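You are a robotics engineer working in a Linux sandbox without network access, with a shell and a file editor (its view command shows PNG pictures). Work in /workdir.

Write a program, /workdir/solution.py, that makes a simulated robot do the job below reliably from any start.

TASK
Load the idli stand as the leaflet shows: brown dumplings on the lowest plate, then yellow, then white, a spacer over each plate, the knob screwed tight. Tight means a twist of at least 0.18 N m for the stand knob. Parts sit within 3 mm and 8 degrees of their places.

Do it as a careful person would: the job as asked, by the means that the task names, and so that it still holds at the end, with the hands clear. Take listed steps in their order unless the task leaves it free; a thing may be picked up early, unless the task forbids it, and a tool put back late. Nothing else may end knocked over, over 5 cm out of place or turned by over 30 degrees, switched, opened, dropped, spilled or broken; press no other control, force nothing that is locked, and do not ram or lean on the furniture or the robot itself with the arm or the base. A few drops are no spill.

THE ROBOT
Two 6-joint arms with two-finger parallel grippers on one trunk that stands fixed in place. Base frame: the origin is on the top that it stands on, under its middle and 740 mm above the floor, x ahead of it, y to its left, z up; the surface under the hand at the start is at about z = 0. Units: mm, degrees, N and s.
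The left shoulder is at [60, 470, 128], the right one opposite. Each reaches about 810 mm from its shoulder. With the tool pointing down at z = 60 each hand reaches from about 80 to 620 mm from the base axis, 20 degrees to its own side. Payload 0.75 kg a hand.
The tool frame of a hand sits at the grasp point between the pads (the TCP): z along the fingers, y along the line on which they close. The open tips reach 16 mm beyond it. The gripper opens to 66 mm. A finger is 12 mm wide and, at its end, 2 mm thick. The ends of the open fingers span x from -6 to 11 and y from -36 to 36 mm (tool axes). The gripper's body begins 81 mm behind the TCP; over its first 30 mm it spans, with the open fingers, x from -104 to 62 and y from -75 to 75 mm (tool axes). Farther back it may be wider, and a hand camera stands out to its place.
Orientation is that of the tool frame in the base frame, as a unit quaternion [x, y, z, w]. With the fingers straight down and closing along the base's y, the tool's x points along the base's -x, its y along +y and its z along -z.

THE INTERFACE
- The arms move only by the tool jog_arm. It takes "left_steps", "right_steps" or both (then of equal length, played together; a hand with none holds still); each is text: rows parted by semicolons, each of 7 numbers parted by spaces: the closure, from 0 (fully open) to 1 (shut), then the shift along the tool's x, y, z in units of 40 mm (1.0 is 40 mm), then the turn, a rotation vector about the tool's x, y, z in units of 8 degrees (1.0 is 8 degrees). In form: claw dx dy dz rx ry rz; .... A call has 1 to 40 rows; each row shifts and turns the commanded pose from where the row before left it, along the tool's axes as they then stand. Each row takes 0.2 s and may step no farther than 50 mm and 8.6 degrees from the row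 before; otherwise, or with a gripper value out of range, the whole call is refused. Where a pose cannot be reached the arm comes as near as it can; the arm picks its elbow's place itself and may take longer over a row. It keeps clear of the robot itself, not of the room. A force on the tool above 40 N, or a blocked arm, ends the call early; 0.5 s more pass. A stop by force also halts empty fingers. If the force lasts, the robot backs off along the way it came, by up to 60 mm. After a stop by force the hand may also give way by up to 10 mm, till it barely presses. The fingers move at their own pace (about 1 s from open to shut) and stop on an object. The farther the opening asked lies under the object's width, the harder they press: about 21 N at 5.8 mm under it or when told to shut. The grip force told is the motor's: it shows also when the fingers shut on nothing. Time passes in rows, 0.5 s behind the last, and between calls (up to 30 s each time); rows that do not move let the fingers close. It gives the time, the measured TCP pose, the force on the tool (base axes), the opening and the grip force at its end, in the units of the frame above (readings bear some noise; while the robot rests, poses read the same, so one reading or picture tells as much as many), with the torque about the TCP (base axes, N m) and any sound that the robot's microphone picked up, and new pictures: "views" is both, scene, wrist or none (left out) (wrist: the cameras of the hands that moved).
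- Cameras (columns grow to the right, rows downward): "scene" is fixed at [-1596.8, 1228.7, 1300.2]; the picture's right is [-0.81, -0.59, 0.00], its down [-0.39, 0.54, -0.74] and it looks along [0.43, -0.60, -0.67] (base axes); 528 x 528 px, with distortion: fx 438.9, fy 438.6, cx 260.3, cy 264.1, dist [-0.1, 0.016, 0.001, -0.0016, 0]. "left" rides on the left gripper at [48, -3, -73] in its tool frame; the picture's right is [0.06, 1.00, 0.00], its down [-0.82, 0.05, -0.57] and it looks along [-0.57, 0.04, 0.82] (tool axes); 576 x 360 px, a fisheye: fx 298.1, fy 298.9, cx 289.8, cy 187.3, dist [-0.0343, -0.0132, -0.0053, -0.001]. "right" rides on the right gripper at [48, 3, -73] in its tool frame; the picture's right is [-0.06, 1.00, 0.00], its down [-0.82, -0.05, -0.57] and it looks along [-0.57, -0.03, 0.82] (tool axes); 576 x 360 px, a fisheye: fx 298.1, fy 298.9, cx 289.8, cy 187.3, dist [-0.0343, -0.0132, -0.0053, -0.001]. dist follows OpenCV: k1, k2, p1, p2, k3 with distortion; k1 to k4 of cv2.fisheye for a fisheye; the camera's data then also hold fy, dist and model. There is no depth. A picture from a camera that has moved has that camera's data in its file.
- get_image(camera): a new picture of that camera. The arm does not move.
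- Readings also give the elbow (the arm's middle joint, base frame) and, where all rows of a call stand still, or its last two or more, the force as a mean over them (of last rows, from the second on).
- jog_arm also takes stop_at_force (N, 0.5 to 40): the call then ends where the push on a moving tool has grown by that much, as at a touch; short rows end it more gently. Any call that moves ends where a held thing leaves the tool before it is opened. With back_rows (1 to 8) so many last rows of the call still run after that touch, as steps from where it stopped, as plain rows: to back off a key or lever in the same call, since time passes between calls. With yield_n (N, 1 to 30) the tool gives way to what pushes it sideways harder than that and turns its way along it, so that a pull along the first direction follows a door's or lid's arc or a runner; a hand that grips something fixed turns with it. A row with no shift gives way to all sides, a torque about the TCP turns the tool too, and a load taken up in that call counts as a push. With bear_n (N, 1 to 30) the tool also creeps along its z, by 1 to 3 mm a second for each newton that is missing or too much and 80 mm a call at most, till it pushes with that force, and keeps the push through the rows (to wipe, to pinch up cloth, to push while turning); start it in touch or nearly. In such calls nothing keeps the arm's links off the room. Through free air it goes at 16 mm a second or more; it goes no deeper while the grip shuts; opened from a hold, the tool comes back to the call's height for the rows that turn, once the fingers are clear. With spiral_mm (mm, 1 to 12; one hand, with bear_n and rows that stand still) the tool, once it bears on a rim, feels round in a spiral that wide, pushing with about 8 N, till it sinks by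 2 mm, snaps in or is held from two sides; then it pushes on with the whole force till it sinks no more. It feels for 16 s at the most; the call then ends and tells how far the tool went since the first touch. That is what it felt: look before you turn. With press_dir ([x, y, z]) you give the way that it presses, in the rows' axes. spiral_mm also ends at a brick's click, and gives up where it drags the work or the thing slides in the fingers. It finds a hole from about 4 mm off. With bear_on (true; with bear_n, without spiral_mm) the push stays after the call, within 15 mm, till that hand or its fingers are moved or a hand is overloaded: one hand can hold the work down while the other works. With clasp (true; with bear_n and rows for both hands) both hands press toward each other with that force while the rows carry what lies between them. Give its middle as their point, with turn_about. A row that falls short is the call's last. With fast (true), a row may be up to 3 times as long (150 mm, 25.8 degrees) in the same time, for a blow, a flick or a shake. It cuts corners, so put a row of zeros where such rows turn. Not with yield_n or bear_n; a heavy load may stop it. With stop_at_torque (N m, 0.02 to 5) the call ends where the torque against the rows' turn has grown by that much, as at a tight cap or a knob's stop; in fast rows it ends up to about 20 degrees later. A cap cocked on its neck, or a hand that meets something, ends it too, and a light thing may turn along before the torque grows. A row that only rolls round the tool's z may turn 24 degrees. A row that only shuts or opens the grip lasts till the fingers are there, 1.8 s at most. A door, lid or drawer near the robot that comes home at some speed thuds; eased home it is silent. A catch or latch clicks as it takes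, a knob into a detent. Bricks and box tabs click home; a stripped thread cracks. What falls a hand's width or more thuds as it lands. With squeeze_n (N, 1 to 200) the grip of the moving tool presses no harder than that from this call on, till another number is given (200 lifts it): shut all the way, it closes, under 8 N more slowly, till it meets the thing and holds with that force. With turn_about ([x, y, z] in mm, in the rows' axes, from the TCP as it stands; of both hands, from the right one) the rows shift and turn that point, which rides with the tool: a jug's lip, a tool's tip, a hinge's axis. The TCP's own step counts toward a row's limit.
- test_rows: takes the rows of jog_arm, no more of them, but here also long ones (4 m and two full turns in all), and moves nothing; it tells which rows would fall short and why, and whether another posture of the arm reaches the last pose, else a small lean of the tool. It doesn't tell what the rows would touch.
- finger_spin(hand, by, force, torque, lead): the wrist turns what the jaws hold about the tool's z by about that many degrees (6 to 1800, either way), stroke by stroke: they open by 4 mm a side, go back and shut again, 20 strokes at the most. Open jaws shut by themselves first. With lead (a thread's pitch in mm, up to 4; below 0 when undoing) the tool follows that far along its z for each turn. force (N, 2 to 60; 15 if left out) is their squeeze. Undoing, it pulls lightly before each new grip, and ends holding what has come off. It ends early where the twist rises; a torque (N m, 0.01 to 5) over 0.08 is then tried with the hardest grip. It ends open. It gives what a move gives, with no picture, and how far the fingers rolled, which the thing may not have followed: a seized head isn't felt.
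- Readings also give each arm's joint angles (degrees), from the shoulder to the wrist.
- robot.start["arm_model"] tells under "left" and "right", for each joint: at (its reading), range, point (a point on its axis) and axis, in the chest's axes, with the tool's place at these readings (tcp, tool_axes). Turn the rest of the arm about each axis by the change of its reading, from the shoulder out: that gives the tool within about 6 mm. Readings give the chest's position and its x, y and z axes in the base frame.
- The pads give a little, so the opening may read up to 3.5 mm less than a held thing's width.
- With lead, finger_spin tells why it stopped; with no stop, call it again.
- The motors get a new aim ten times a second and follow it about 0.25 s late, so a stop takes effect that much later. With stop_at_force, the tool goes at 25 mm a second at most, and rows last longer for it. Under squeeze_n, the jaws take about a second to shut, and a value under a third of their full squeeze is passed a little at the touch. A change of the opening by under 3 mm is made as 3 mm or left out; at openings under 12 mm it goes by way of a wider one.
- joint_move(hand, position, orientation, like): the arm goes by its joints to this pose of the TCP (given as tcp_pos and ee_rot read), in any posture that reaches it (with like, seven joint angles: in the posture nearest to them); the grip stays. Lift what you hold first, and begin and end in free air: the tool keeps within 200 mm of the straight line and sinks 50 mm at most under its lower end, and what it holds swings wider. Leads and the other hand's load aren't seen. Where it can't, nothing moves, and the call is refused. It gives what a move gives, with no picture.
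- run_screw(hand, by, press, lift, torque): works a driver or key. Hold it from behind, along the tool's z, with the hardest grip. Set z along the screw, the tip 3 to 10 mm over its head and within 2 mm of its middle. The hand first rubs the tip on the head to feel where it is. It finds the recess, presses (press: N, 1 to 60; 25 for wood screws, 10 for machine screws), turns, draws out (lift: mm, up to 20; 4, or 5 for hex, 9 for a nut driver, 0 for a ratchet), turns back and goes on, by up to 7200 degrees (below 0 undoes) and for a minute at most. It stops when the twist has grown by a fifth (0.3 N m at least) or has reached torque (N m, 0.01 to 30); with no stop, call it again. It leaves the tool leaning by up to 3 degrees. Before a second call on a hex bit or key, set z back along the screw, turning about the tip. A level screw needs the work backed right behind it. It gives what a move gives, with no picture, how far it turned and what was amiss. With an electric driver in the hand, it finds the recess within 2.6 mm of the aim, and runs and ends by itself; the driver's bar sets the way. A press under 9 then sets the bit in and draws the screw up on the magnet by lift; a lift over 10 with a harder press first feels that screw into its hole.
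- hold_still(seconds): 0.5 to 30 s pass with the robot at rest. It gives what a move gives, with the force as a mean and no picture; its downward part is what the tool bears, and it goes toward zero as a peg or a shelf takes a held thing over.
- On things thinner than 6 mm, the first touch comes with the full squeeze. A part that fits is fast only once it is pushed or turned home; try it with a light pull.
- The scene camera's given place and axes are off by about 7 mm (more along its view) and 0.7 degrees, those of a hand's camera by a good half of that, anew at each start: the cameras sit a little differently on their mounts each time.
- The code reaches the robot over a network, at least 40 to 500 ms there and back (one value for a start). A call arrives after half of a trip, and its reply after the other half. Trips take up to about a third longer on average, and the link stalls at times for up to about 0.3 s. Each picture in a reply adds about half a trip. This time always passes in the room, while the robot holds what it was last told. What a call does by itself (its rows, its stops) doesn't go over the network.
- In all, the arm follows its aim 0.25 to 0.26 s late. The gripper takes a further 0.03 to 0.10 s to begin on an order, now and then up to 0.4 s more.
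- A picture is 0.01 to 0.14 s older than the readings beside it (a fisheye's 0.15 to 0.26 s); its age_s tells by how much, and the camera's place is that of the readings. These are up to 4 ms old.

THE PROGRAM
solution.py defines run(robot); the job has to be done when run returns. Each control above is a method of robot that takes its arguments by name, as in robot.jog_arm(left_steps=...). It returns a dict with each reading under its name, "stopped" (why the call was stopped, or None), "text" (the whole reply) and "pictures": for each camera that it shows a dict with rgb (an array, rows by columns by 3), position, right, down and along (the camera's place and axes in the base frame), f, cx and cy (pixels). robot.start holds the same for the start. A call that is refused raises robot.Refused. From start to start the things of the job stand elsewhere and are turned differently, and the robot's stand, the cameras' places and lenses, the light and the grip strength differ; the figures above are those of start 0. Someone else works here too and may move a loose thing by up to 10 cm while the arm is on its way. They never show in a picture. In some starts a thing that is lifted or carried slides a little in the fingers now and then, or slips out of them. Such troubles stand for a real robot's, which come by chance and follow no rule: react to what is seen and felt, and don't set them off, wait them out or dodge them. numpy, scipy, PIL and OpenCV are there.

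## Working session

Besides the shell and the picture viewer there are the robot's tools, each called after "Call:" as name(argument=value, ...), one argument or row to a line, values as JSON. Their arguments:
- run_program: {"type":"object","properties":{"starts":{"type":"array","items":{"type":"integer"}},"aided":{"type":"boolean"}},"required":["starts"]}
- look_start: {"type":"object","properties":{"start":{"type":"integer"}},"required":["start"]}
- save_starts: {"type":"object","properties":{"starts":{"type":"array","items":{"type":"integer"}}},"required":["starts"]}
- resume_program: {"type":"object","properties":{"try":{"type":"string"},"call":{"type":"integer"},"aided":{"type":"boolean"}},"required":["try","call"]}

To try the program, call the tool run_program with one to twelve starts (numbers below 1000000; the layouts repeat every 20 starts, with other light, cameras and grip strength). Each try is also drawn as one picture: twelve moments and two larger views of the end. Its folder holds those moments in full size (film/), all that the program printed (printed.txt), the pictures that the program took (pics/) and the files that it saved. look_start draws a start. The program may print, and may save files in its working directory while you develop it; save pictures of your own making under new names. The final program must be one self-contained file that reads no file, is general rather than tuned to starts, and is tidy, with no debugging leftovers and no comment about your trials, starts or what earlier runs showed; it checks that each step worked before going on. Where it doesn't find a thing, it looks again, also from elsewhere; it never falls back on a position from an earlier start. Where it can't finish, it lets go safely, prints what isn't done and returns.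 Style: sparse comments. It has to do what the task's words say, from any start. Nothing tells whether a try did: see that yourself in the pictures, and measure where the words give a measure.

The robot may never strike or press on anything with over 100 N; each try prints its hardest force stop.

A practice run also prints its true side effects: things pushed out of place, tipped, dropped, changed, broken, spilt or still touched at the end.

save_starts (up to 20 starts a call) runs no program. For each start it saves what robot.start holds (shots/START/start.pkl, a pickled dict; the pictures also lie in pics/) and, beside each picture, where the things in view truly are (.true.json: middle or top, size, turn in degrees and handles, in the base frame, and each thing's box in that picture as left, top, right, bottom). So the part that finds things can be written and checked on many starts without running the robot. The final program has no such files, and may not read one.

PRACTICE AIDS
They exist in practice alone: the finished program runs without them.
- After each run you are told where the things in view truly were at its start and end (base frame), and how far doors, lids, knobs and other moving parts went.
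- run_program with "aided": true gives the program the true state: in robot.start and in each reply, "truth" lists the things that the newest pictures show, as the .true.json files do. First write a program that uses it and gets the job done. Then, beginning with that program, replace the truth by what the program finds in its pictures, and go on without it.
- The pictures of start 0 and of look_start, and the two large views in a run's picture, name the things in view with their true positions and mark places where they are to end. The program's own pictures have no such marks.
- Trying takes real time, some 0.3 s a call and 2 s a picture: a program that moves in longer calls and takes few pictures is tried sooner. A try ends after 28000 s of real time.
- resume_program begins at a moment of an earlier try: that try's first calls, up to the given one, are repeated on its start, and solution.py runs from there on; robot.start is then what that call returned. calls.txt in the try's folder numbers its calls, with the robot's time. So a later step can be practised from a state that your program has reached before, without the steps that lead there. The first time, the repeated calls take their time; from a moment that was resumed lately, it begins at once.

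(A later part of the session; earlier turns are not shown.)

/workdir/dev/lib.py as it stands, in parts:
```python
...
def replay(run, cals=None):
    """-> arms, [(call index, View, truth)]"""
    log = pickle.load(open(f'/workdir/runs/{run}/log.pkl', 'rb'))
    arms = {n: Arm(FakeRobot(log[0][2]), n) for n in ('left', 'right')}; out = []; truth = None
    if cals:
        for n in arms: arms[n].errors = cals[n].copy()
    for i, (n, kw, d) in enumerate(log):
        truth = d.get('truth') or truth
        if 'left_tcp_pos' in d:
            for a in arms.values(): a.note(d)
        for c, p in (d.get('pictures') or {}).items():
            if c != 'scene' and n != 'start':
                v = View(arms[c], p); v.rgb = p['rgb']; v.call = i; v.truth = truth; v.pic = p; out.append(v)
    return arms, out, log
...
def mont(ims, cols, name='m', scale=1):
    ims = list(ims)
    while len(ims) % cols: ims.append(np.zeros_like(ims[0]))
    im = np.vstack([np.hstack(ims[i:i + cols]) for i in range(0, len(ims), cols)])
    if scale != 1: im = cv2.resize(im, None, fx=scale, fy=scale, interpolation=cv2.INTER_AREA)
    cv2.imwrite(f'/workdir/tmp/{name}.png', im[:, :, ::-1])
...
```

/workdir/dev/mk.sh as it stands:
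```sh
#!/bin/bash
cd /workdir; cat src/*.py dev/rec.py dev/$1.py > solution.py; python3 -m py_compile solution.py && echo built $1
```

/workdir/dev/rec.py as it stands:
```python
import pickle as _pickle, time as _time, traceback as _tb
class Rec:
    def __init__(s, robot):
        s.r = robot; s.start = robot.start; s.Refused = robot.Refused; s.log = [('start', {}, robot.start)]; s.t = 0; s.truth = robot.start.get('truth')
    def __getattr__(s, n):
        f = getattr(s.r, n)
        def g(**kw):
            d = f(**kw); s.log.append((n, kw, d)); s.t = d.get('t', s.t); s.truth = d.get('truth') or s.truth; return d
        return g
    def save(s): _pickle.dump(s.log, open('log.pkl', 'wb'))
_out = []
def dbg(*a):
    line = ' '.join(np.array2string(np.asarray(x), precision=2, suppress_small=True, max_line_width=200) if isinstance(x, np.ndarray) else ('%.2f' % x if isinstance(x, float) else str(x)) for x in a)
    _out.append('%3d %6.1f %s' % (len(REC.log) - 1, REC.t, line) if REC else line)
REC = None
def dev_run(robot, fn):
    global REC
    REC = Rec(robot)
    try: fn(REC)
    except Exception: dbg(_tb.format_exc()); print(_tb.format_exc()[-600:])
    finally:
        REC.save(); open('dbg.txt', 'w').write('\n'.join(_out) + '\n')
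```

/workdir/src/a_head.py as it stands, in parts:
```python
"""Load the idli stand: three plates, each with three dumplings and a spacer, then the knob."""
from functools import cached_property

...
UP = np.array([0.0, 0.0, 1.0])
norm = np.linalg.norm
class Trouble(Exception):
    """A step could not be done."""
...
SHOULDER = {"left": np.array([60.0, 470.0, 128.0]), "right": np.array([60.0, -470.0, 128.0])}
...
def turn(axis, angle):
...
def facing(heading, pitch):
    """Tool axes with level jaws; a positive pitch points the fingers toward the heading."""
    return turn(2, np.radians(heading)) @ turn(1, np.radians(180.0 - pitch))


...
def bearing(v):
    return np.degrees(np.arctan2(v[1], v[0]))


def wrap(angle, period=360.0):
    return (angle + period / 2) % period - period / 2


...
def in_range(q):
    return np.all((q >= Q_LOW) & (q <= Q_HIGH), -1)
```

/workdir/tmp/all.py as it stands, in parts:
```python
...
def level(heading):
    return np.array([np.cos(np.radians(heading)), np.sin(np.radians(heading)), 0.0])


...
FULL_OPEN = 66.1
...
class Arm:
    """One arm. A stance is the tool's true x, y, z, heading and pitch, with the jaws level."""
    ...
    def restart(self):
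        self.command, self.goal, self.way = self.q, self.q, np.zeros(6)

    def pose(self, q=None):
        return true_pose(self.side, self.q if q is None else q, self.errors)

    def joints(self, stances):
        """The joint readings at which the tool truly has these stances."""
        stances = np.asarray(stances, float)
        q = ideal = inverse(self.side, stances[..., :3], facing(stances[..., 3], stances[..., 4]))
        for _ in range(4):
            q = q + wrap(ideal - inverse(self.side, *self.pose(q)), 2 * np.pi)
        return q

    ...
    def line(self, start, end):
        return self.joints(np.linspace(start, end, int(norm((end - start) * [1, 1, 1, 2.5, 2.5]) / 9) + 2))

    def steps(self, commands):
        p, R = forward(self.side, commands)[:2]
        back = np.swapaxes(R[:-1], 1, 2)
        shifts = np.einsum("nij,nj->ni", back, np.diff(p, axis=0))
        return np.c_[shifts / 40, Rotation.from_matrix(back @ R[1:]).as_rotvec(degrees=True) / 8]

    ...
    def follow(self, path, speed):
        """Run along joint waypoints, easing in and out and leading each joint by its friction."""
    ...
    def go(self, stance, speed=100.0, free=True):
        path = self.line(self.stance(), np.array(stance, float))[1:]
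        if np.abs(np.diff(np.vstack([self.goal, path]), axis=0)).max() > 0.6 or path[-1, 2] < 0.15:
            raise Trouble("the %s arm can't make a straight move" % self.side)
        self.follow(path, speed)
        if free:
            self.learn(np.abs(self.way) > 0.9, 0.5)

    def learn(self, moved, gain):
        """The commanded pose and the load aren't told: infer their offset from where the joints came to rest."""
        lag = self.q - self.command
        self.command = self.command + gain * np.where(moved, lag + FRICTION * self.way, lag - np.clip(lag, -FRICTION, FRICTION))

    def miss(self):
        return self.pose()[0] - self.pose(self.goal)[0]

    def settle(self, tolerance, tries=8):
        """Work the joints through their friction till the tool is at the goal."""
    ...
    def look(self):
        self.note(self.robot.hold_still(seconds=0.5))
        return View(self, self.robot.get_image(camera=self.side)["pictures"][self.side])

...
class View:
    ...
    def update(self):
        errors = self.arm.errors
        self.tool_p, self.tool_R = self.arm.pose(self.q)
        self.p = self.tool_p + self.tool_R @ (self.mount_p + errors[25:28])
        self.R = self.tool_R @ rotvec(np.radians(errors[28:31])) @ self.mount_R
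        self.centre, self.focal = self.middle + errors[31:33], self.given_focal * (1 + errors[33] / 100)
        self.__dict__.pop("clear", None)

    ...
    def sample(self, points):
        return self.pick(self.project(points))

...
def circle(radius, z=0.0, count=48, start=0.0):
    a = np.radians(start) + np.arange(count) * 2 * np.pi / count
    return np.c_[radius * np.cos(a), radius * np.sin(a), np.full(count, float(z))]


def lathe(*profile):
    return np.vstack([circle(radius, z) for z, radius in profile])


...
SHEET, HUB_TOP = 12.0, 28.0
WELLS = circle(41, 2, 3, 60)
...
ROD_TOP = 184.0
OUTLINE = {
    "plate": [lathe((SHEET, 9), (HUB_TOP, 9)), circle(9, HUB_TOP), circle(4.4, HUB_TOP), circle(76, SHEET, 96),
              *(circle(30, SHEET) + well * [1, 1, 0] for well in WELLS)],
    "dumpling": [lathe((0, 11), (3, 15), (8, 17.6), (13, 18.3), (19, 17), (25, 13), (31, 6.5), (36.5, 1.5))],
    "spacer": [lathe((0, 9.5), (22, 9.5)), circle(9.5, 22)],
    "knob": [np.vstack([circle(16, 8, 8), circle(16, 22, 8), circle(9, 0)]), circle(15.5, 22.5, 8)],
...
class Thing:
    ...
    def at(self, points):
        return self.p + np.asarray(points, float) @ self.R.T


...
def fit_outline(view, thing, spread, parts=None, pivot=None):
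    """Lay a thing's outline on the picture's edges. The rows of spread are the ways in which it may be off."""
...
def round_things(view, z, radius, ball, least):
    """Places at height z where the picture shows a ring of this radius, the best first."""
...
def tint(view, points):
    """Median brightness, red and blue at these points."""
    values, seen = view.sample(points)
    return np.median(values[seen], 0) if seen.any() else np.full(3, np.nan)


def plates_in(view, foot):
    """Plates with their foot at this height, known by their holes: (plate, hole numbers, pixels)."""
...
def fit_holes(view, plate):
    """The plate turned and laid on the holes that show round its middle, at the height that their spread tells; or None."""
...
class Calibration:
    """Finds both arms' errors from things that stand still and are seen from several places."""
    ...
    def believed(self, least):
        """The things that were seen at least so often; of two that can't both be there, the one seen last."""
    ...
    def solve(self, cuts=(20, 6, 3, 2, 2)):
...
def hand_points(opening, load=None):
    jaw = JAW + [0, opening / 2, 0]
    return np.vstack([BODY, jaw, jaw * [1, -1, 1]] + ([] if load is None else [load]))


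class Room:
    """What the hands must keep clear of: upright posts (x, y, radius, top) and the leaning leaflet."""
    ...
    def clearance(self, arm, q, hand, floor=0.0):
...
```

```bash
cd /workdir && rm src/g_job.py && cat > src/g_hold.py <<'E'


# ---------------------------------------------------------------- holding things

# Height of the pads above the thing's foot, openings for taking and leaving it, widths that mean it is held,
# squeeze, length of the straight way in and out, and the pitches to choose from.
Grip = namedtuple("Grip", "height wide loose least most squeeze approach pitches")
GRIP = {
    "plate": Grip(23, 42, 34, 14, 21, 200, 65, [33, 38, 28, 42]),
    "dumpling": Grip(16, 56, 47, 28, 40, 4, 65, [0, -8, 8, -15, 15, -21, 22, -27, 29, 36]),
    "spacer": Grip(15, 42, 32, 15, 22, 200, 65, [28, 33, 38]),
    "knob": Grip(16, 52, 46, 25, 35, 200, 40, [0]),
    "stand": Grip(130, 48, 40, 4, 11, 200, 65, [35, 42, 28]),
}
POST = {"plate": [(76, 12), (9, 28)], "dumpling": [(18.5, 22), (12, 31), (4, 37)], "spacer": [(9.5, 22)], "knob": [(16, 23)],
        "stand": [(60, 3), (10, 20), (4, ROD_TOP)]}
PAD = np.array([2.7, 0.0, 9.0])
RAISE = np.array([0, 0, 1.0, 0, 0])


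def ahead(stance, distance):
    """The stance moved along the fingers."""
    stance = np.array(stance, float)
    stance[..., :3] += distance * facing(stance[..., 3], stance[..., 4])[..., 2]
    return stance


def grasp_at(kind, p, heading, pitch):
    heading, pitch = np.broadcast_arrays(np.asarray(heading, float), np.asarray(pitch, float))
    pad = PAD * [kind != "knob", 1, 1]
    return np.concatenate([p + GRIP[kind].height * UP - facing(heading, pitch) @ pad, heading[..., None], pitch[..., None]], -1)


class Hold:
    """How a thing sits in the fingers."""

    def __init__(self, arm, thing):
        self.arm, self.kind, self.shade = arm, thing.kind, thing.shade
        self.note(thing)

    def note(self, thing):
        p, R = self.arm.pose()
        self.p, self.R = R.T @ (thing.p - p), R.T @ thing.R

    def thing(self):
        p, R = self.arm.pose()
        thing = Thing(self.kind, p + R @ self.p, R @ self.R)
        thing.shade = self.shade
        return thing

    @property
    def firm(self):
        return GRIP[self.kind].least < self.arm.width < GRIP[self.kind].most

    @property
    def load(self):
        return self.p + np.vstack([circle(radius, z, 14) for radius, top in POST[self.kind] for z in (0, top)]) @ self.R.T

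    def stance(self, p, heading):
        """The stance in which the thing stands upright at p."""
        pitch = np.degrees(np.arctan2(-self.R[0, 2], -self.R[2, 2]))
        return np.r_[p - facing(heading, pitch) @ self.p, heading, pitch]

    def fit(self, view, slide, tip):
        x, y, z = view.tool_R.T
        none = np.zeros(3)
        spread = [np.r_[slide * x, none], np.r_[0.7 * y, none], np.r_[slide * z, none], np.r_[none, tip * y]]
        if self.kind in ("plate", "knob"):
            spread.append(np.r_[none, 2.0 * self.thing().R[:, 2]])
        return fit_outline(view, self.thing(), spread, pivot=view.tool_p + view.tool_R @ PAD)

    def measure(self):
        """See how the thing sits now; gives the view."""
        view = self.arm.look()
        if not self.firm:
            raise Trouble("the %s is not in the fingers" % self.kind)
        p, R = self.p, self.R
        thing = self.fit(view, 2.0, 2.0)
        self.note(thing)
        dbg('inhand', self.kind, self.p - p, np.degrees(Rotation.from_matrix(self.R @ R.T).as_rotvec()), thing.score, thing.seen, thing.p, tr(thing))
        return view
E
cat > src/h_scene.py <<'E'


# ---------------------------------------------------------------- the bench

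TRUNK = [(0, 0, 58, 100), (0, 0, 28, 900)]
PARK = {"left": np.array([250.0, 330, 250, -35, 0]), "right": np.array([250.0, -330, 250, 35, 0])}
SEEN_BY = {"left": ("finger", "plate", "stand"), "right": ("finger", "plate", "stand", "dumpling", "spacer", "knob")}
FINDERS = {"plate": lambda view, foot: [found[0] for found in plates_in(view, foot)],
           "dumpling": dumplings_in, "spacer": spacers_in, "knob": knobs_in}
HEADINGS = np.arange(-220.0, 221.0, 10.0)


class Bench:
    """What is known of the things on the bench, and the ways to look at them and to move among them."""

    def __init__(self, robot):
        self.robot = robot
        self.left, self.right = Arm(robot, "left"), Arm(robot, "right")
        self.loose, self.stack, self.views = [], [], []
        self.leaflet = 465.0

    def all(self, kind):
        return [thing for thing in self.loose if thing.kind == kind]

    @property
    def top(self):
        """The highest plate on the stand, or the bare stand."""
        return [thing for thing in self.stack if thing.kind in ("stand", "plate")][-1]

    def axis(self, z):
        return np.r_[self.stack[0].p[:2], z]

    def other(self, arm):
        return self.left if arm is self.right else self.right

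    def room(self, without=()):
        posts = [(*thing.p[:2], radius, thing.p[2] + top) for thing in self.loose + self.stack if thing not in without
                 for radius, top in POST[thing.kind]]
        if not self.stack and not self.all("stand") and not self.right.hold:
            posts.append((340, -30, 190, ROD_TOP))
        return Room(posts + TRUNK, self.leaflet)

    def travel(self, arm, goal, without=()):
        room, hand = self.room(without), hand_points(arm.width, arm.hold.load if arm.hold else None)
        route = room.route(arm, arm.stance(), np.array(goal, float), hand)
        if route is None:
            raise Trouble("no free way for the %s hand" % arm.side)
        dbg('route', arm.side, len(route), np.array(goal))
        for start, end in zip(route, route[1:]):
            gap = room.clearance(arm, arm.line(start, end), hand).min()
            arm.go(end, np.clip(7 * gap, 80, 150 if arm.hold else 200))

    def viewpoint(self, arm, target, heading, pitch, distance):
        """The free stance nearest to the wish from which the target shows in the open part of the picture."""
        grid = np.stack(np.meshgrid([0, -15, 15, -35, 35], [0, 6, -6, 12, 20, 30, 40], [0, 25, 50, 90, 140, -30], [0, 7, 14, -7]), -1).reshape(-1, 4)
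        grid = grid[np.argsort(np.abs(grid) @ [1 / 15, 1 / 6, 1 / 25, 1 / 8])]
        headings, pitches, distances, slants = (grid + [heading, pitch, distance, 21]).T
        offsets = distances[:, None] * turn(1, np.radians(-slants))[..., 2] + [48, 0, -73]
        stances = np.c_[target - np.einsum("nij,nj->ni", facing(headings, pitches), offsets), headings, pitches]
        room, hand = self.room(), hand_points(FULL_OPEN)
        for stance in stances[in_range(arm.joints(stances)) & (stances[:, 2] > target[2] + 75)]:
            if room.clearance(arm, arm.joints(stance), hand)[0] > 22:
                return stance
        raise Trouble("no place for the %s hand to look from" % arm.side)

    def look_at(self, arm, target, heading, pitch, distance):
        if arm.closure:
            arm.grip(FULL_OPEN)
        self.travel(arm, self.viewpoint(arm, np.array(target, float), heading, pitch, distance))
        return arm.look()

    def merits(self, arm, kind, p, without, rise):
        """How well each pitch and heading suits a grip on a thing at p that is also to be raised."""
        grip = GRIP[kind]
        grasps = grasp_at(kind, p, HEADINGS, np.array(grip.pitches)[:, None]).reshape(-1, 5)
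        raised = grasps + rise * RAISE
        if rise > 60:
            grasps[:, 2] = np.maximum(grasps[:, 2], ROD_TOP - 100)
        q = arm.joints(np.array([grasps, ahead(grasps, -grip.approach), raised]))
        fit = in_range(q).all(0) & (np.abs(np.diff(q, axis=0)) < 1.3).all((0, 2)) & (np.abs(grasps[:, 3] - np.degrees(q[0, :, 0])) < 175)
        room = self.room(without)
        room.posts = room.posts[(norm(room.posts[:, :2] - p[:2], axis=1) < 260) & (room.posts[:, 3] > p[2] + 11)]
        merit = np.full(len(grasps), -np.inf)
        if fit.any():
            gap = np.min([room.clearance(arm, angles[fit], hand_points(grip.wide - 6), floor=-10) for angles in q], 0)
            degrees = np.degrees(q[:, fit])
            strain = (np.maximum(30 - degrees[..., 4], 0) / 5 + np.maximum(28 - degrees[..., 2], 0) / 5
                      + np.abs(degrees[..., 3]) / 40 + np.abs(degrees[..., 5]) / 90).max(0)
            merit[fit] = np.where(gap > 6, np.minimum(gap, 16) - strain, -np.inf)
        return merit.reshape(-1, len(HEADINGS)) - 0.25 * np.arange(len(grip.pitches))[:, None]

    def choose(self, arm, thing, target, rise):
        """Headings for taking a thing and for setting it at the target, and the pitch for both."""
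        threaded = [] if thing.kind == "dumpling" else self.stack[:1]
        take = self.merits(arm, thing.kind, thing.p, [thing], 45)
        put = self.merits(arm, thing.kind, target.p, [thing, *threaded], rise)
        total = take[:, :, None] + put[:, None, :]
        twist = HEADINGS - HEADINGS[:, None]
        if thing.kind in ("plate", "stand"):
            total[:, np.abs(wrap(twist + thing.yaw - target.yaw, 120 if thing.kind == "plate" else 720)) > 5.01] = -np.inf
        k, i, j = np.unravel_index((total - np.abs(twist) / 120).argmax(), total.shape)
        dbg('choose', arm.side, thing.kind, take[k, i], put[k, j], HEADINGS[i], HEADINGS[j], GRIP[thing.kind].pitches[k])
        if not np.isfinite(total[k, i, j]):
            raise Trouble("the %s hand has no good grip on the %s" % (arm.side, thing.kind))
        return HEADINGS[i], HEADINGS[j], GRIP[thing.kind].pitches[k]

    def survey(self):
        calibration = Calibration([self.left, self.right])

        def study(arm, target, heading, pitch, distance):
            self.views.append(self.look_at(arm, target, heading, pitch, distance))
            calibration.study(self.views[-1], 27, SEEN_BY[arm.side])
            calibration.solve()
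            self.loose = calibration.believed(1)

        for arm in (self.left, self.right):
            arm.follow(np.linspace(arm.q, arm.joints(PARK[arm.side]), 30)[1:], 200)
            arm.learn(np.abs(arm.way) > 0.9, 0.6)
        study(self.left, (270, 310, 16), -10, -20, 320)
        study(self.left, (340, 180, 16), -50, -15, 320)
        study(self.left, (330, -20, 0), -60, 5, 320)
        plates = sorted((t.p for t in self.all("plate")), key=lambda p: p[1]) or [np.array([320.0, 250, 4])]
        for k, offset, pitch in ((0, -15, 30), (0, -60, -20), (1, 25, 20), (2, 75, 0), (2, -40, -25)):
            p = plates[k % len(plates)]
            study(self.left, p, bearing(p - SHOULDER["left"]) + offset, pitch, 185)
        self.travel(self.left, PARK["left"])
        study(self.right, (290, -290, 20), 0, -20, 320)
        study(self.right, (400, -270, 20), 0, -15, 300)
        middle = np.median([t.p for t in self.all("dumpling")] or [(310, -275, 4)], 0)
        for shift, heading, pitch in (((110, -30, 0), -65, -5), ((110, 20, 0), 5, 18), ((100, 0, 0), 65, 15), ((90, -20, 0), 100, -20)):
            study(self.right, middle + shift, heading, pitch, 200)
        study(self.right, (280, 140, 0), 80, 20, 300)
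        study(self.right, (330, -20, 0), 65, 5, 310)
        calibration.marks, calibration.sightings = [], []
        for view in self.views:
            view.update()
            calibration.study(view, 8, SEEN_BY[view.arm.side])
        calibration.solve()
        self.loose = calibration.believed(2)
        self.stack = self.all("stand")
        self.loose = [t for t in self.loose if t.kind != "stand"]
        self.loose = [t for t in self.loose if t.kind != "dumpling" or all(norm(t.p - k.p) > 20 for k in self.all("knob"))]
        self.leaflet = np.median([t.p[0] for t in self.all("spacer")] or [420]) + 45

    def bare(self, points):
        """Whether most pictures show at these points the colour that the table has round the stand."""
        ring = np.vstack([values[seen, 1:] for values, seen in (view.sample(self.axis(0) + circle(72)) for view in self.views)])
        samples = [view.sample(points) for view in self.views]
        votes = sum(seen * np.where(norm(values[..., 1:] - np.median(ring, 0), axis=-1) < 0.3, 1, -1) for values, seen in samples)
        return (votes > 0) | (norm(points - self.axis(0), axis=-1) < 66)

    def sight(self, view):
        """The top plate or the bare stand as a view shows it, or None."""
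        top = self.top
        z, radius, part = (2, 60, OUTLINE["stand"][0]) if top.kind == "stand" else (SHEET, 76, circle(76, SHEET, 96))
        found = fit_outline(view, top, [2, 2, 0, 0, 0, 0], [part])
        if found.score < 0.7:
            for middle, _ in round_things(view, top.p[2] + z, radius, False, 0.25)[:4]:
                if norm((middle - top.p)[:2]) < 125 and abs(tint(view, middle + circle(0.75 * radius))[1]) < 0.25:
                    other = fit_outline(view, Thing(top.kind, middle - z * UP, top.R), [2, 2, 0, 0, 0, 0], [part])
                    found = other if other.score > found.score + 0.1 else found
        holes = top.kind == "plate" and fit_holes(view, found)
        dbg('sight', view.arm.side, top.kind, found.p - top.p, found.score, found.seen, holes and (holes.p - top.p, holes.yaw, holes.score), tr(top))
        return holes or (found if found.score > 0.55 and found.seen > 0.3 else None)

    def shift_stack(self, shift):
        for thing in self.stack:
            thing.p[:2] += shift[:2]

    def locate(self, arm):
        """Look at the stand from close by and note where it is."""
        for offset, pitch, distance in ((0, 0, 240), (-35, 0, 320), (35, -10, 340)):
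            top = self.top
            heading = bearing(top.p - SHOULDER[arm.side]) + offset
            found = self.sight(self.look_at(arm, top.p, heading, pitch, distance))
            if found:
                if abs(found.p[2] - top.p[2]) > 4:
                    raise Trouble("the plate is not down on its seat")
                top.R = found.R
                self.shift_stack(found.p - top.p)
                return
        raise Trouble("the stand is not to be seen")

    def stand_by(self, arm):
        """Put an idle hand where it has the stand in view."""
        target = self.top.p
        self.watched = self.sight(self.look_at(arm, target, bearing(target - SHOULDER[arm.side]), 22, 370))

    def watch(self, arm):
        """Follow the stand with the idle hand's camera; gives how far it has moved."""
        found = self.sight(arm.look())
        if not found or not self.watched:
            return 0.0
        shift, self.watched = found.p - self.watched.p, found
        self.shift_stack(shift)
        return norm(shift[:2])
E
cat > src/i_job.py <<'E'


# ---------------------------------------------------------------- the job

LAYERS = ("brown", "yellow", "white")
FIRST_SEAT, STOREY, KNOB_SEAT = 20.0, 50.0, 170.0
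NEAR_ENOUGH = 485.0
PROBES = [(0, 0), (0, 0)] + [p[:2] for p in circle(2.2, 0, 4)] + [p[:2] for p in circle(3.5, 0, 6, 30)]


class Job(Bench):
    def refind(self, view, thing):
        """A loose thing as a close view shows it, or None."""
        if thing.kind == "plate":
            return fit_holes(view, thing)
        if thing.kind == "stand":
            found = fit_outline(view, thing, [1.5, 1.5, 0, 0, 0, 0], [lathe((100, 4), (ROD_TOP, 4))])
            dbg('rod', found.p - thing.p, found.score, found.seen)
            return thing if found.score > 0.5 else None
        found = fit_outline(view, thing, [2, 2, 0, 0, 0, 8 * (thing.kind == "knob")])
        dbg('refind', thing.kind, found.p - thing.p, found.score, found.seen, tr(thing))
        return found if found.score > 0.6 else None

    def take(self, arm, thing, target, rise, lift=45.0):
        """Pick a thing up in a grip that suits the target; gives the heading for setting it down."""
        grip = GRIP[thing.kind]
        heading, then, pitch = self.choose(arm, thing, target, rise)
        if thing.kind == "knob":
            heading += wrap(thing.yaw + 22.5 - heading, 45)
        arm.grip(grip.wide)
        self.travel(arm, ahead(grasp_at(thing.kind, thing.p, heading, pitch), -max(grip.approach, 65)))
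        view = arm.look()
        found = self.refind(view, thing)
        if not found:
            near = [t for t in FINDERS[thing.kind](view, thing.p[2]) if norm(t.p - thing.p) < 15] if thing.kind != "stand" else []
            if not near:
                raise Trouble("the %s is not where it was" % thing.kind)
            found = near[0]
        dbg('found', thing.kind, found.p - thing.p, found.yaw, found.score)
        thing.p[:2], thing.R = found.p[:2], found.R
        grasp = grasp_at(thing.kind, thing.p, heading, pitch)
        arm.go(grasp, 90)
        arm.settle(1.0)
        arm.grip(0, grip.squeeze)
        dbg('shut', arm.width, arm.miss())
        if not grip.least < arm.width < grip.most:
            raise Trouble("the fingers missed the %s" % thing.kind)
        arm.hold = Hold(arm, thing)
        if thing in self.loose:
            self.loose.remove(thing)
        arm.go(grasp + lift * RAISE, 80)
        arm.learn(np.abs(arm.way) > 0.9, 0.6)
        return then

    def leave(self, arm, p):
        """Open the fingers and draw them back; gives the thing that now stands at p."""
        thing, grip = arm.hold.thing(), GRIP[arm.hold.kind]
        dbg('leave', thing.kind, thing.p - p, 'miss', arm.miss(), tr(thing))
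        thing.p, thing.R = np.array(p, float), turn(2, np.radians(thing.yaw))
        arm.grip(grip.loose)
        arm.hold = None
        arm.go(ahead(arm.stance(), -grip.approach), 80)
        arm.learn(np.abs(arm.way) > 0.9, 0.5)
        return thing

    def bring_stand(self):
        """Set the stand nearer to the right arm if that can't reach all over it."""
        arm, stand = self.right, self.stack[0]
        self.locate(arm)
        if norm((stand.p - SHOULDER["right"])[:2]) < NEAR_ENOUGH:
            return
        grid = np.stack(np.meshgrid(np.arange(100, 500, 4.0), np.arange(-260, 200, 4.0), [0.0]), -1)[:, :, 0]
        free = 4 * ndimage.distance_transform_edt(self.bare(grid))
        far = norm((grid - SHOULDER["right"])[..., :2], axis=-1)
        cost = norm(grid - stand.p, axis=-1) + 6 * np.maximum(far - NEAR_ENOUGH + 15, 0) + 5 * np.maximum(78 - free, 0)
        cost[(free < 68) | (grid[..., 0] < 185)] = np.inf
        place = grid.reshape(-1, 3)[cost.argmin()]
        dbg('place', stand.p, place, far.ravel()[cost.argmin()], free.ravel()[cost.argmin()])
        heading = self.take(arm, stand, Thing("stand", place), 20, lift=28)
        arm.go(arm.hold.stance(place + 20 * UP, heading), 70)
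        arm.settle(2.0)
        arm.go(arm.hold.stance(place - 5 * UP, heading), 30)
        self.stack = [self.leave(arm, place)]
        self.locate(arm)

    def thread(self, arm, heading, seat):
        """Slide the held plate or spacer down the rod."""
        hold = arm.hold
        self.travel(arm, hold.stance(self.axis(ROD_TOP + 16), heading))
        for offset in PROBES:
            hold.measure()
            if self.watch(self.other(arm)) > 10:
                self.travel(arm, hold.stance(self.axis(ROD_TOP + 16), heading))
            tip = hold.stance(self.axis(ROD_TOP + 4) + [*offset, 0], heading)
            arm.go(tip, 50)
            arm.settle(0.7)
            before = arm.miss()
            arm.go(tip - 14 * RAISE, 30, free=False)
            dbg('probe', offset, before, arm.miss(), hold.thing().p, tr(hold.thing()), tr(self.stack[0]))
            if hold.thing().p[2] < ROD_TOP - 3:
                break
            arm.go(tip + 10 * RAISE, 50)
        else:
            raise Trouble("the %s doesn't go on the rod" % hold.kind)
        low = hold.stance(self.axis(seat - 1.5), heading)
        low[2] = max(low[2], 57)
        arm.go(np.r_[low[:2], max(low[2], tip[2] - 45), low[3:]], 70, free=False)
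        dbg('down', arm.miss())
        if arm.miss()[2] > 12:
            arm.go(tip + 10 * RAISE, 50)
            raise Trouble("the %s sticks on the rod" % hold.kind)
        arm.go(low, 90, free=False)
        self.stack.append(self.leave(arm, self.axis(seat)))

    def add_plate(self, storey):
        arm, seat = self.left, FIRST_SEAT + STOREY * storey
        self.stand_by(self.right)
        self.locate(arm)
        yaw = self.top.yaw + 60 if storey else 0.0
        plate = min(self.all("plate"), key=lambda thing: norm(thing.p - self.axis(0)))
        heading = self.take(arm, plate, Thing("plate", self.axis(seat), turn(2, np.radians(yaw))), ROD_TOP + 16 - seat)
        heading += wrap(yaw - arm.hold.thing().yaw - heading + arm.stance()[3], 120)
        self.thread(arm, heading, seat)
        self.stand_by(arm)
        self.locate(self.right)

    def add_dumpling(self, colour, well):
        arm, plate = self.right, self.top
        dumpling = max((thing for thing in self.all("dumpling") if self.colour(thing) == colour), key=lambda thing: thing.p[1])
        heading = self.take(arm, dumpling, Thing("dumpling", plate.at(well)), 35)
        hold = arm.hold
        self.travel(arm, hold.stance(plate.at(well) + 32 * UP, heading))
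        self.sight(hold.measure())
        self.watch(self.left)
        arm.go(hold.stance(plate.at(well) + 5 * UP, heading), 50)
        arm.settle(0.8)
        arm.go(hold.stance(plate.at(well) - 1 * UP, heading), 25, free=False)
        self.stack.append(self.leave(arm, plate.at(well)))
        view = arm.look()
        self.sight(view)
        self.refind(view, self.stack[-1])
        dbg('RESULT', colour, seated(self.stack[-1], plate))

    def add_spacer(self):
        arm, seat = self.right, self.top.p[2] + HUB_TOP
        spacer = max(self.all("spacer"), key=lambda thing: thing.p[1])
        heading = self.take(arm, spacer, Thing("spacer", self.axis(seat)), ROD_TOP + 16 - seat)
        self.thread(arm, heading, seat)
        self.refind(arm.look(), self.stack[-1])

    def add_knob(self):
        arm = self.right
        self.locate(arm)
        heading = self.take(arm, self.all("knob")[0], Thing("knob", self.axis(KNOB_SEAT)), 30)
        hold = arm.hold
        self.travel(arm, hold.stance(self.axis(ROD_TOP + 16), heading))
        self.sight(hold.measure())
        self.watch(self.left)
        tip = hold.stance(self.axis(ROD_TOP + 3), heading)
        arm.go(tip, 50)
        arm.settle(0.6)
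        for depth in (6, 10):
            arm.go(tip - depth * RAISE, 25, free=False)
            dbg('knob down', arm.miss(), hold.thing().p, tr(hold.thing()), tr(self.stack[0]))
        for _ in range(4):
            reply = self.robot.finger_spin(hand="right", by=1440, force=15, torque=0.22, lead=1.25)
            arm.note(reply)
            dbg({k: v for k, v in reply.items() if not k.startswith(('left', 'right_', 'text', 'truth', 'chest', 'pictures'))})
            arm.look()
            dbg('spun', arm.miss(), arm.width, hold.thing().p, tr(hold.thing()), tr(self.stack[0]))
        arm.restart()
        self.stack.append(self.leave(arm, self.axis(KNOB_SEAT)))

    def colour(self, dumpling):
        return min(self.shades, key=lambda name: norm((self.shades[name] - dumpling.shade) * [0.25, 1, 0.6]))

    def work(self):
        self.survey()
        dbg('survey', [(t.kind, np.round(t.p[:2])) for t in self.loose + self.stack])
        REC.log[0][2]['errors'] = {'left': self.left.errors, 'right': self.right.errors}
        shades = sorted((thing.shade for thing in self.all("dumpling")), key=lambda shade: shade[2])
        rest = sorted(shades[3:], key=lambda shade: shade[1] - 0.25 * shade[0])
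        self.shades = {"yellow": np.median(shades[:3], 0), "white": np.median(rest[:3], 0), "brown": np.median(rest[-3:], 0)}
        self.bring_stand()
        for storey, colour in enumerate(LAYERS):
            self.add_plate(storey)
            for well in sorted(WELLS, key=lambda well: -norm(self.top.at(well) - SHOULDER["right"])):
                self.add_dumpling(colour, well)
            self.add_spacer()
        self.add_knob()
        self.locate(self.right)
E
sed -i 's/^from functools import cached_property/from collections import namedtuple\nfrom functools import cached_property/' src/a_head.py
cat >> dev/rec.py <<'E'
def tr(thing):
    name = {'stand': 'idli stand', 'plate': 'idli plate', 'spacer': 'spacer', 'knob': 'knob', 'dumpling': 'dumpling'}[thing.kind]
    T = [t for t in REC.truth or [] if name in t['name'] and (thing.kind == 'knob' or 'knob' not in t['name'])]
    c = thing.p + [0, 0, {'stand': 92, 'plate': 14, 'spacer': 11, 'knob': 11, 'dumpling': 19}[thing.kind]]
    if not T: return 'T?'
    t = min(T, key=lambda t: norm(np.array(t['centre']) - c))
    return 'T(%d %d %d y%d t%d)' % (*t['centre'], t['yaw'] + 90, t['tilt']) if norm(np.array(t['centre']) - c) < 130 else 'T?'
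def seated(d, plate):
    try:
        T = REC.truth
        D = min((t for t in T if 'dumpl' in t['name']), key=lambda t: norm(np.array(t['centre']) - d.p - [0, 0, 19]))
        P = min((t for t in T if 'plate' in t['name']), key=lambda t: norm(np.array(t['centre']) - plate.p - [0, 0, 14]))
        W = np.array(P['centre']) + WELLS @ turn(2, np.radians(P['yaw'] + 90)).T
        e = min((np.array(D['centre']) - w for w in W), key=norm)
        return '%s off %.1f %.1f z %d tilt %d' % (D['name'][:5], e[0], e[1], D['centre'][2], D['tilt'])
    except Exception: return '?'
E
cat > dev/x3.py <<'E'
def run(robot): dev_run(robot, lambda r: Job(r).work())
E
dev/mk.sh x3
```

```text
built x3
```

Call:
run_program(
  starts=[0],
  aided=true,
)

```text
start 0: the program ran to its end; ended at 251 s after 160 calls; force stops 0; side effects: none; picture: runs/014_start0/film.png
truly, at the start (base frame, mm): idli stand middle [298.0, -39.0, 92.0], turned -98.0 degrees; idli plate middle [249.0, 163.0, 18.0], turned -90.0 degrees; brass spacer middle [417.0, -178.0, 15.0], turned -89.0 degrees; brown dumpling middle [210.0, -198.0, 23.0], turned -89.0 degrees; brown dumpling middle [280.0, -272.0, 23.0], turned -89.0 degrees; brown dumpling middle [350.0, -346.0, 23.0], turned -89.0 degrees; idli plate middle [249.0, 327.0, 18.0], turned -90.0 degrees; brass spacer middle [418.0, -233.0, 15.0], turned -89.0 degrees; yellow dumpling middle [279.0, -197.0, 23.0], turned -89.0 degrees; yellow dumpling middle [349.0, -271.0, 23.0], turned -89.0 degrees; yellow dumpling middle [212.0, -348.0, 23.0], turned -89.0 degrees; idli plate middle [391.0, 245.0, 18.0], turned -90.0 degrees; brass spacer middle [418.0, -288.0, 15.0], turned -89.0 degrees; white dumpling middle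 [348.0, -196.0, 23.0], turned -89.0 degrees; white dumpling middle [211.0, -273.0, 23.0], turned -89.0 degrees; white dumpling middle [281.0, -347.0, 23.0], turned -89.0 degrees
truly, at the end (base frame, mm): idli stand middle [295.0, -63.0, 92.0], turned -91.0 degrees; idli plate middle [295.0, -63.0, 34.0], turned 141.0 degrees; brass spacer middle [417.0, -178.0, 15.0], turned -89.0 degrees; brown dumpling middle [321.0, -32.0, 42.0], turned -121.0 degrees; brown dumpling middle [253.0, -54.0, 41.0], turned -51.0 degrees; brown dumpling middle [350.0, -346.0, 23.0], turned -89.0 degrees; idli plate middle [249.0, 327.0, 18.0], turned -90.0 degrees; brass spacer middle [418.0, -233.0, 15.0], turned -89.0 degrees; yellow dumpling middle [279.0, -197.0, 23.0], turned -89.0 degrees; yellow dumpling middle [349.0, -271.0, 23.0], turned -89.0 degrees; yellow dumpling middle [212.0, -348.0, 23.0], turned -89.0 degrees; idli plate middle [391.0, 245.0, 18.0], turned -90.0 degrees; brass spacer middle [418.0, -288.0, 15.0], turned -89.0 degrees; white dumpling middle [348.0, -196.0, 23.0], turned -89.0 degrees; white dumpling middle [211.0, -273.0, 23.0], turned -89.0 degrees; white dumpling middle [281.0, -347.0, 23.0], turned -89.0 degrees
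t(well)))
                      ~~~~~~~~~~^^^^^^^^^^^^^^^^^^^^^
  File "solution.py", line 1133, in leave
    arm.go(ahead(arm.stance(), -grip.approach), 80)
    ~~~~~~^^^^^^^^^^^^^^^^^^^^^^^^^^^^^^^^^^^^^^^^^
  File "solution.py", line 195, in go
    self.follow(path, speed)
    ~~~~~~~~~~~^^^^^^^^^^^^^
  File "solution.py", line 189, in follow
    self.send(points + FRICTION * ways)
    ~~~~~~~~~^^^^^^^^^^^^^^^^^^^^^^^^^^
  File "solution.py", line 176, in send
    raise Trouble("the %s hand was stopped: %s" % (self.side, reason))
<run_path>.Trouble: the right hand was stopped: out of reach
```

```bash
cd /workdir; cat > dev/show.sh <<'E'
#!/bin/bash
grep -v -e ' route ' runs/$1/dbg.txt | sed 's/np.float64//g; s/array//g; s/  */ /g; s/\[ /[/g; s/ \]/]/g' | cut -c1-${2:-190}
E
chmod +x dev/show.sh; dev/show.sh 014_start0 | head -75
```

```text
 51 80.3 survey [('spacer', ([419., -178.])), ('plate', ([394., 245.])), ('plate', ([252., 164.])), ('spacer', ([419., -233.])), ('spacer', ([420., -288.])), ('dumpling', ([351., -271.])), (
 54 86.5 sight right stand [-0. 0. 0.] 0.91 1.00 False T(388 -23 92 y-1 t0)
 54 86.5 place [390.36 -22.55 0.] [296. -64. 0.] 469.61 80.00
 54 86.5 choose right stand 15.62 15.94 60.00 60.00 35
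 58 91.6 rod [-0.37 0.32 0.] 0.78 1.00
 58 91.6 found stand [0. 0. 0.] 0.00 0.00
 62 97.5 shut 7.50 [-0.84 0.83 -0.03]
 66 104.9 leave stand [0.64 1.71 1.77] miss [0.12 0.24 6.74] T(293 -63 93 y-1 t1)
 72 113.3 sight right stand [1.06 3.14 0.] 0.89 1.00 False T(294 -61 92 y-1 t0)
 75 117.0 sight right stand [1.63 2.84 0.] 0.89 1.00 False T(294 -61 92 y-1 t0)
 78 121.8 sight left stand [0.07 -0.59 0.] 0.93 1.00 False T(294 -61 92 y-1 t0)
 78 121.8 choose left plate 13.91 15.79 60.00 -60.00 33
 82 129.9 found plate [0.25 -0.03 -0.31] 119.88 8
 85 134.7 shut 17.70 [0.47 0.38 -0.96]
 90 145.6 inhand plate [0.96 -0.15 -0.38] [1.11 -1.92 1.72] 0.45 0.59 [297.36 -60.05 199.23] T(295 -60 214 y232 t0)
 92 147.4 sight right stand [1.55 3.14 0.] 0.90 1.00 False T(294 -61 92 y-1 t0)
 95 152.2 probe (0, 0) [-0.21 -0.51 0.62] [0.39 0.25 -4.62] [297.58 -61.24 169.38] T(295 -62 184 y233 t2) T(294 -61 92 y-1 t0)
 96 154.0 down [-0.43 -0.36 -0.02]
 97 156.6 leave plate [-0.72 -1.17 7.34] miss [-0.77 -1.14 1.62] T(294 -63 42 y232 t2)
103 165.2 sight left plate [-0.47 -0.51 0.] 0.89 1.00 (([0.04725511, -1.61708923, -0.97578776]), (-7.535756367000337), np.int64(12)) T(295 -63 34 y232 t0)
106 169.2 sight right plate [-0.27 -1.07 0.] 0.98 0.93 (([-0.20938289, -1.2635205 , 0.31353887]), (-7.584681681085799), np.int64(12)) T(295 -63 34 y232 t0)
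106 169.2 choose right dumpling 14.90 10.14 40.00 10.00 -15
111 175.7 refind dumpling [0.44 -0.43 0.] 0.96 1.00 T(210 -198 23 y1 t0)
111 175.7 found dumpling [0.44 -0.43 0.] 0.00 0.96
114 181.4 shut 33.90 [-0.1 0.79 0.35]
121 194.3 inhand dumpling [-0.27 1.59 1.05] [0. -0.44 -0.] 0.67 0.69 [322.82 -29.8 48.] T(320 -31 68 y-29 t0)
121 194.3 sight right plate [-0.44 0.12 0.] 0.91 0.46 (([-0.19063023, 0.23790581, -0.15024142]), (-7.498714622377513), np.int64(6)) T(295 -63 34 y232 t0)
123 196.0 sight left plate [-0.41 1.31 0.] 0.74 1.00 (([0.39962782, -0.5608081 , -1.3929745]), (-7.611723478748492), np.int64(8)) T(295 -63 34 y232 t0)
131 205.7 leave dumpling [0.44 0.02 -0.05] miss [0.41 -0.04 0.96] T(320 -32 42 y-29 t0)
135 210.3 sight right plate [-0.67 0.35 0.] 1.00 0.56 (([-0.44386083, 0.47651286, 0.08549471]), (-7.539585521878084), np.int64(5)) T(295 -63 34 y232 t0)
135 210.3 refind dumpling [0.25 -0.54 0.] 0.72 1.00 T(320 -32 41 y-29 t0)
135 210.3 RESULT brown brown off -0.2 -1.3 z 41 tilt 0
135 210.3 choose right dumpling 13.12 12.78 120.00 160.00 -27
142 224.0 refind dumpling [0.17 0.53 0.] 0.93 1.00 T(280 -272 23 y1 t0)
142 224.0 found dumpling [0.17 0.53 0.] 0.00 0.93
146 231.5 shut 32.50 [0.62 1.25 1.8]
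151 239.4 inhand dumpling [5.26 -1.08 -2.89] [-0. 0.97 -0.] 0.68 0.73 [257.74 -60.89 56.39] T(253 -59 70 y40 t1)
151 239.4 sight right plate [-0.47 0.07 0.] 0.95 0.48 (([-0.66601587, 0.25979155, 0.10951341]), (-7.46078603826224), np.int64(6)) T(295 -63 34 y232 t0)
153 241.0 sight left plate [-0.52 1.45 0.] 0.71 1.00 (([0.50407261, -0.54179992, -1.62289069]), (-7.594854176704134), np.int64(8)) T(295 -63 34 y232 t0)
157 247.0 leave dumpling [1.2 0.71 3.4] miss [1.09 0.56 4.38] T(253 -56 40 y41 t3)
159 249.4 HALT out of reach ["row 2 (row 2: the arm would meet the robot's body; short by 10.0 mm and 0.0 degrees)"]
160 250.7 Traceback (most recent call last):
 File "solution.py", line 1281, in dev_run
 try: fn(REC)
 ~~^^^^^
 File "solution.py", line 1301, in <lambda>
 def run(robot): dev_run(robot, lambda r: Job(r).work())
 ~~~~~~~~~~~^^
 File "solution.py", line 1259, in work
 self.add_dumpling(colour, well)
 ~~~~~~~~~~~~~~~~~^^^^^^^^^^^^^^
 File "solution.py", line 1209, in add_dumpling
 self.stack.append(self.leave(arm, plate.at(well)))
 ~~~~~~~~~~^^^^^^^^^^^^^^^^^^^^^
 File "solution.py", line 1133, in leave
 arm.go(ahead(arm.stance(), -grip.approach), 80)
 ~~~~~~^^^^^^^^^^^^^^^^^^^^^^^^^^^^^^^^^^^^^^^^^
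 File "solution.py", line 195, in go
 self.follow(path, speed)
 ~~~~~~~~~~~^^^^^^^^^^^^^
 File "solution.py", line 189, in follow
 self.send(points + FRICTION * ways)
 ~~~~~~~~~^^^^^^^^^^^^^^^^^^^^^^^^^^
 File "solution.py", line 176, in send
 raise Trouble("the %s hand was stopped: %s" % (self.side, reason))
<run_path>.Trouble: the right hand was stopped: out of reach
```

```bash
cd /workdir && cat > dev/t18.py <<'E'
from lib import *
run=sys.argv[1]; calls=[int(a) for a in sys.argv[2:]]
log=pickle.load(open(f'/workdir/runs/{run}/log.pkl','rb'))
arms,V,log=replay(run,log[0][2].get('errors'))
mont([v.rgb for v in V if v.call in calls],3 if len(calls)>4 else 2,'m',0.8 if len(calls)>4 else 1)
E
cd dev; python3 t18.py 014_start0 82 90 92 111 121 135 142 151 153
```

```text
(no output)
```

View /workdir/tmp/m.png

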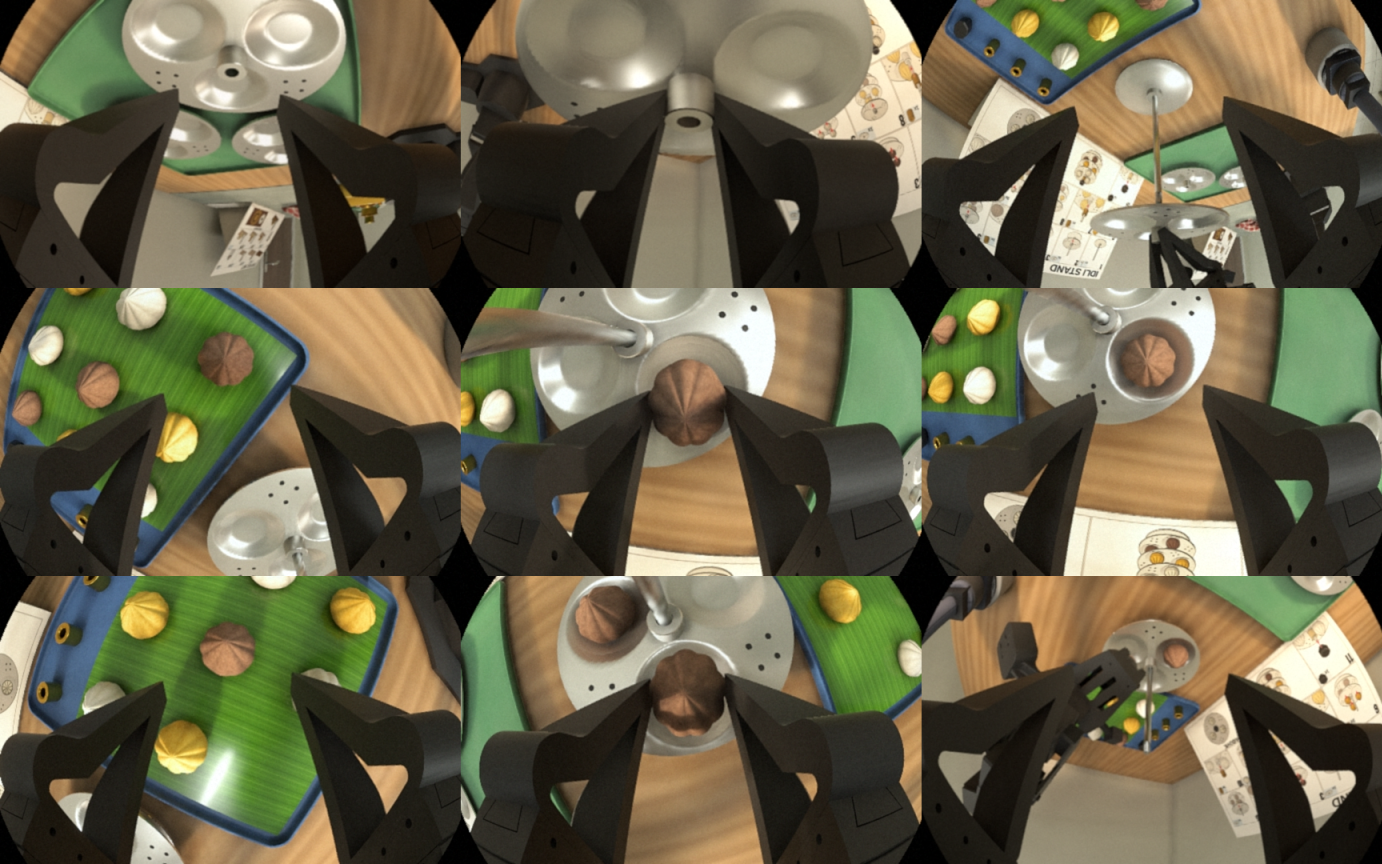

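```bash
cd /workdir && cat > dev/x4.py <<'E'
def exp(robot):
    a = Arm(robot, 'right'); J = Bench(robot); J.right = a
    import re
    J.left.follow(np.linspace(J.left.q, J.left.joints(PARK['left']), 30)[1:], 200)
    a.follow(np.linspace(a.q, a.joints(PARK['right']), 30)[1:], 200)
    for H, P in ((180, 0), (180, -27), (0, 0), (90, 0), (135, -15), (90, 30)):
        for z in (45, 100, 160, 230):
            for ang in (0, -45):
                u = level(ang)
                S = [a.stance(), np.r_[300 * u + z * UP - [0, 60 * (ang == 0), 0], H, P]]
                path = [S[0] + (S[1] - S[0]) * t for t in np.linspace(0, 1, 8)] + [np.r_[r * u + z * UP, H, P] for r in np.arange(290, 0, -10.)]
                q = a.joints(np.array(path))
                rows = "; ".join(" ".join("%.5f" % v for v in (0, *s)) for s in a.steps(q))
                try: r = robot.test_rows(right_steps=rows)
                except robot.Refused as e: dbg(H, P, z, ang, 'refused', str(e)[:100]); continue
                m = re.search(r"row (\d+): the arm would meet the robot's body; short by ([\d.]+)", r['text'])
                dbg(H, P, z, ang, (path[int(m.group(1))], m.group(2)) if m else r['text'][:150])
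def run(robot): dev_run(robot, exp)
E
dev/mk.sh x4
```

```text
built x4
```

Call:
run_program(
  starts=[0],
  aided=true,
)

```text
start 0: the program ran to its end; ended at 18 s after 50 calls; force stops 0; side effects: none; picture: runs/015_start0/film.png
truly, at the start (base frame, mm): idli stand middle [298.0, -39.0, 92.0], turned -98.0 degrees; idli plate middle [249.0, 163.0, 18.0], turned -90.0 degrees; brass spacer middle [417.0, -178.0, 15.0], turned -89.0 degrees; brown dumpling middle [210.0, -198.0, 23.0], turned -89.0 degrees; brown dumpling middle [280.0, -272.0, 23.0], turned -89.0 degrees; brown dumpling middle [350.0, -346.0, 23.0], turned -89.0 degrees; idli plate middle [249.0, 327.0, 18.0], turned -90.0 degrees; brass spacer middle [418.0, -233.0, 15.0], turned -89.0 degrees; yellow dumpling middle [279.0, -197.0, 23.0], turned -89.0 degrees; yellow dumpling middle [349.0, -271.0, 23.0], turned -89.0 degrees; yellow dumpling middle [212.0, -348.0, 23.0], turned -89.0 degrees; idli plate middle [391.0, 245.0, 18.0], turned -90.0 degrees; brass spacer middle [418.0, -288.0, 15.0], turned -89.0 degrees; white dumpling middle [348.0, -196.0, 23.0], turned -89.0 degrees; white dumpling middle [211.0, -273.0, 23.0], turned -89.0 degrees; white dumpling middle [281.0, -347.0, 23.0], turned -89.0 degrees
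truly, at the end (base frame, mm): idli stand middle [298.0, -39.0, 92.0], turned -98.0 degrees; idli plate middle [249.0, 163.0, 18.0], turned -90.0 degrees; brass spacer middle [417.0, -178.0, 15.0], turned -89.0 degrees; brown dumpling middle [210.0, -198.0, 23.0], turned -89.0 degrees; brown dumpling middle [280.0, -272.0, 23.0], turned -89.0 degrees; brown dumpling middle [350.0, -346.0, 23.0], turned -89.0 degrees; idli plate middle [249.0, 327.0, 18.0], turned -90.0 degrees; brass spacer middle [418.0, -233.0, 15.0], turned -89.0 degrees; yellow dumpling middle [279.0, -197.0, 23.0], turned -89.0 degrees; yellow dumpling middle [349.0, -271.0, 23.0], turned -89.0 degrees; yellow dumpling middle [212.0, -348.0, 23.0], turned -89.0 degrees; idli plate middle [391.0, 245.0, 18.0], turned -90.0 degrees; brass spacer middle [418.0, -288.0, 15.0], turned -89.0 degrees; white dumpling middle [348.0, -196.0, 23.0], turned -89.0 degrees; white dumpling middle [211.0, -273.0, 23.0], turned -89.0 degrees; white dumpling middle [281.0, -347.0, 23.0], turned -89.0 degrees
```

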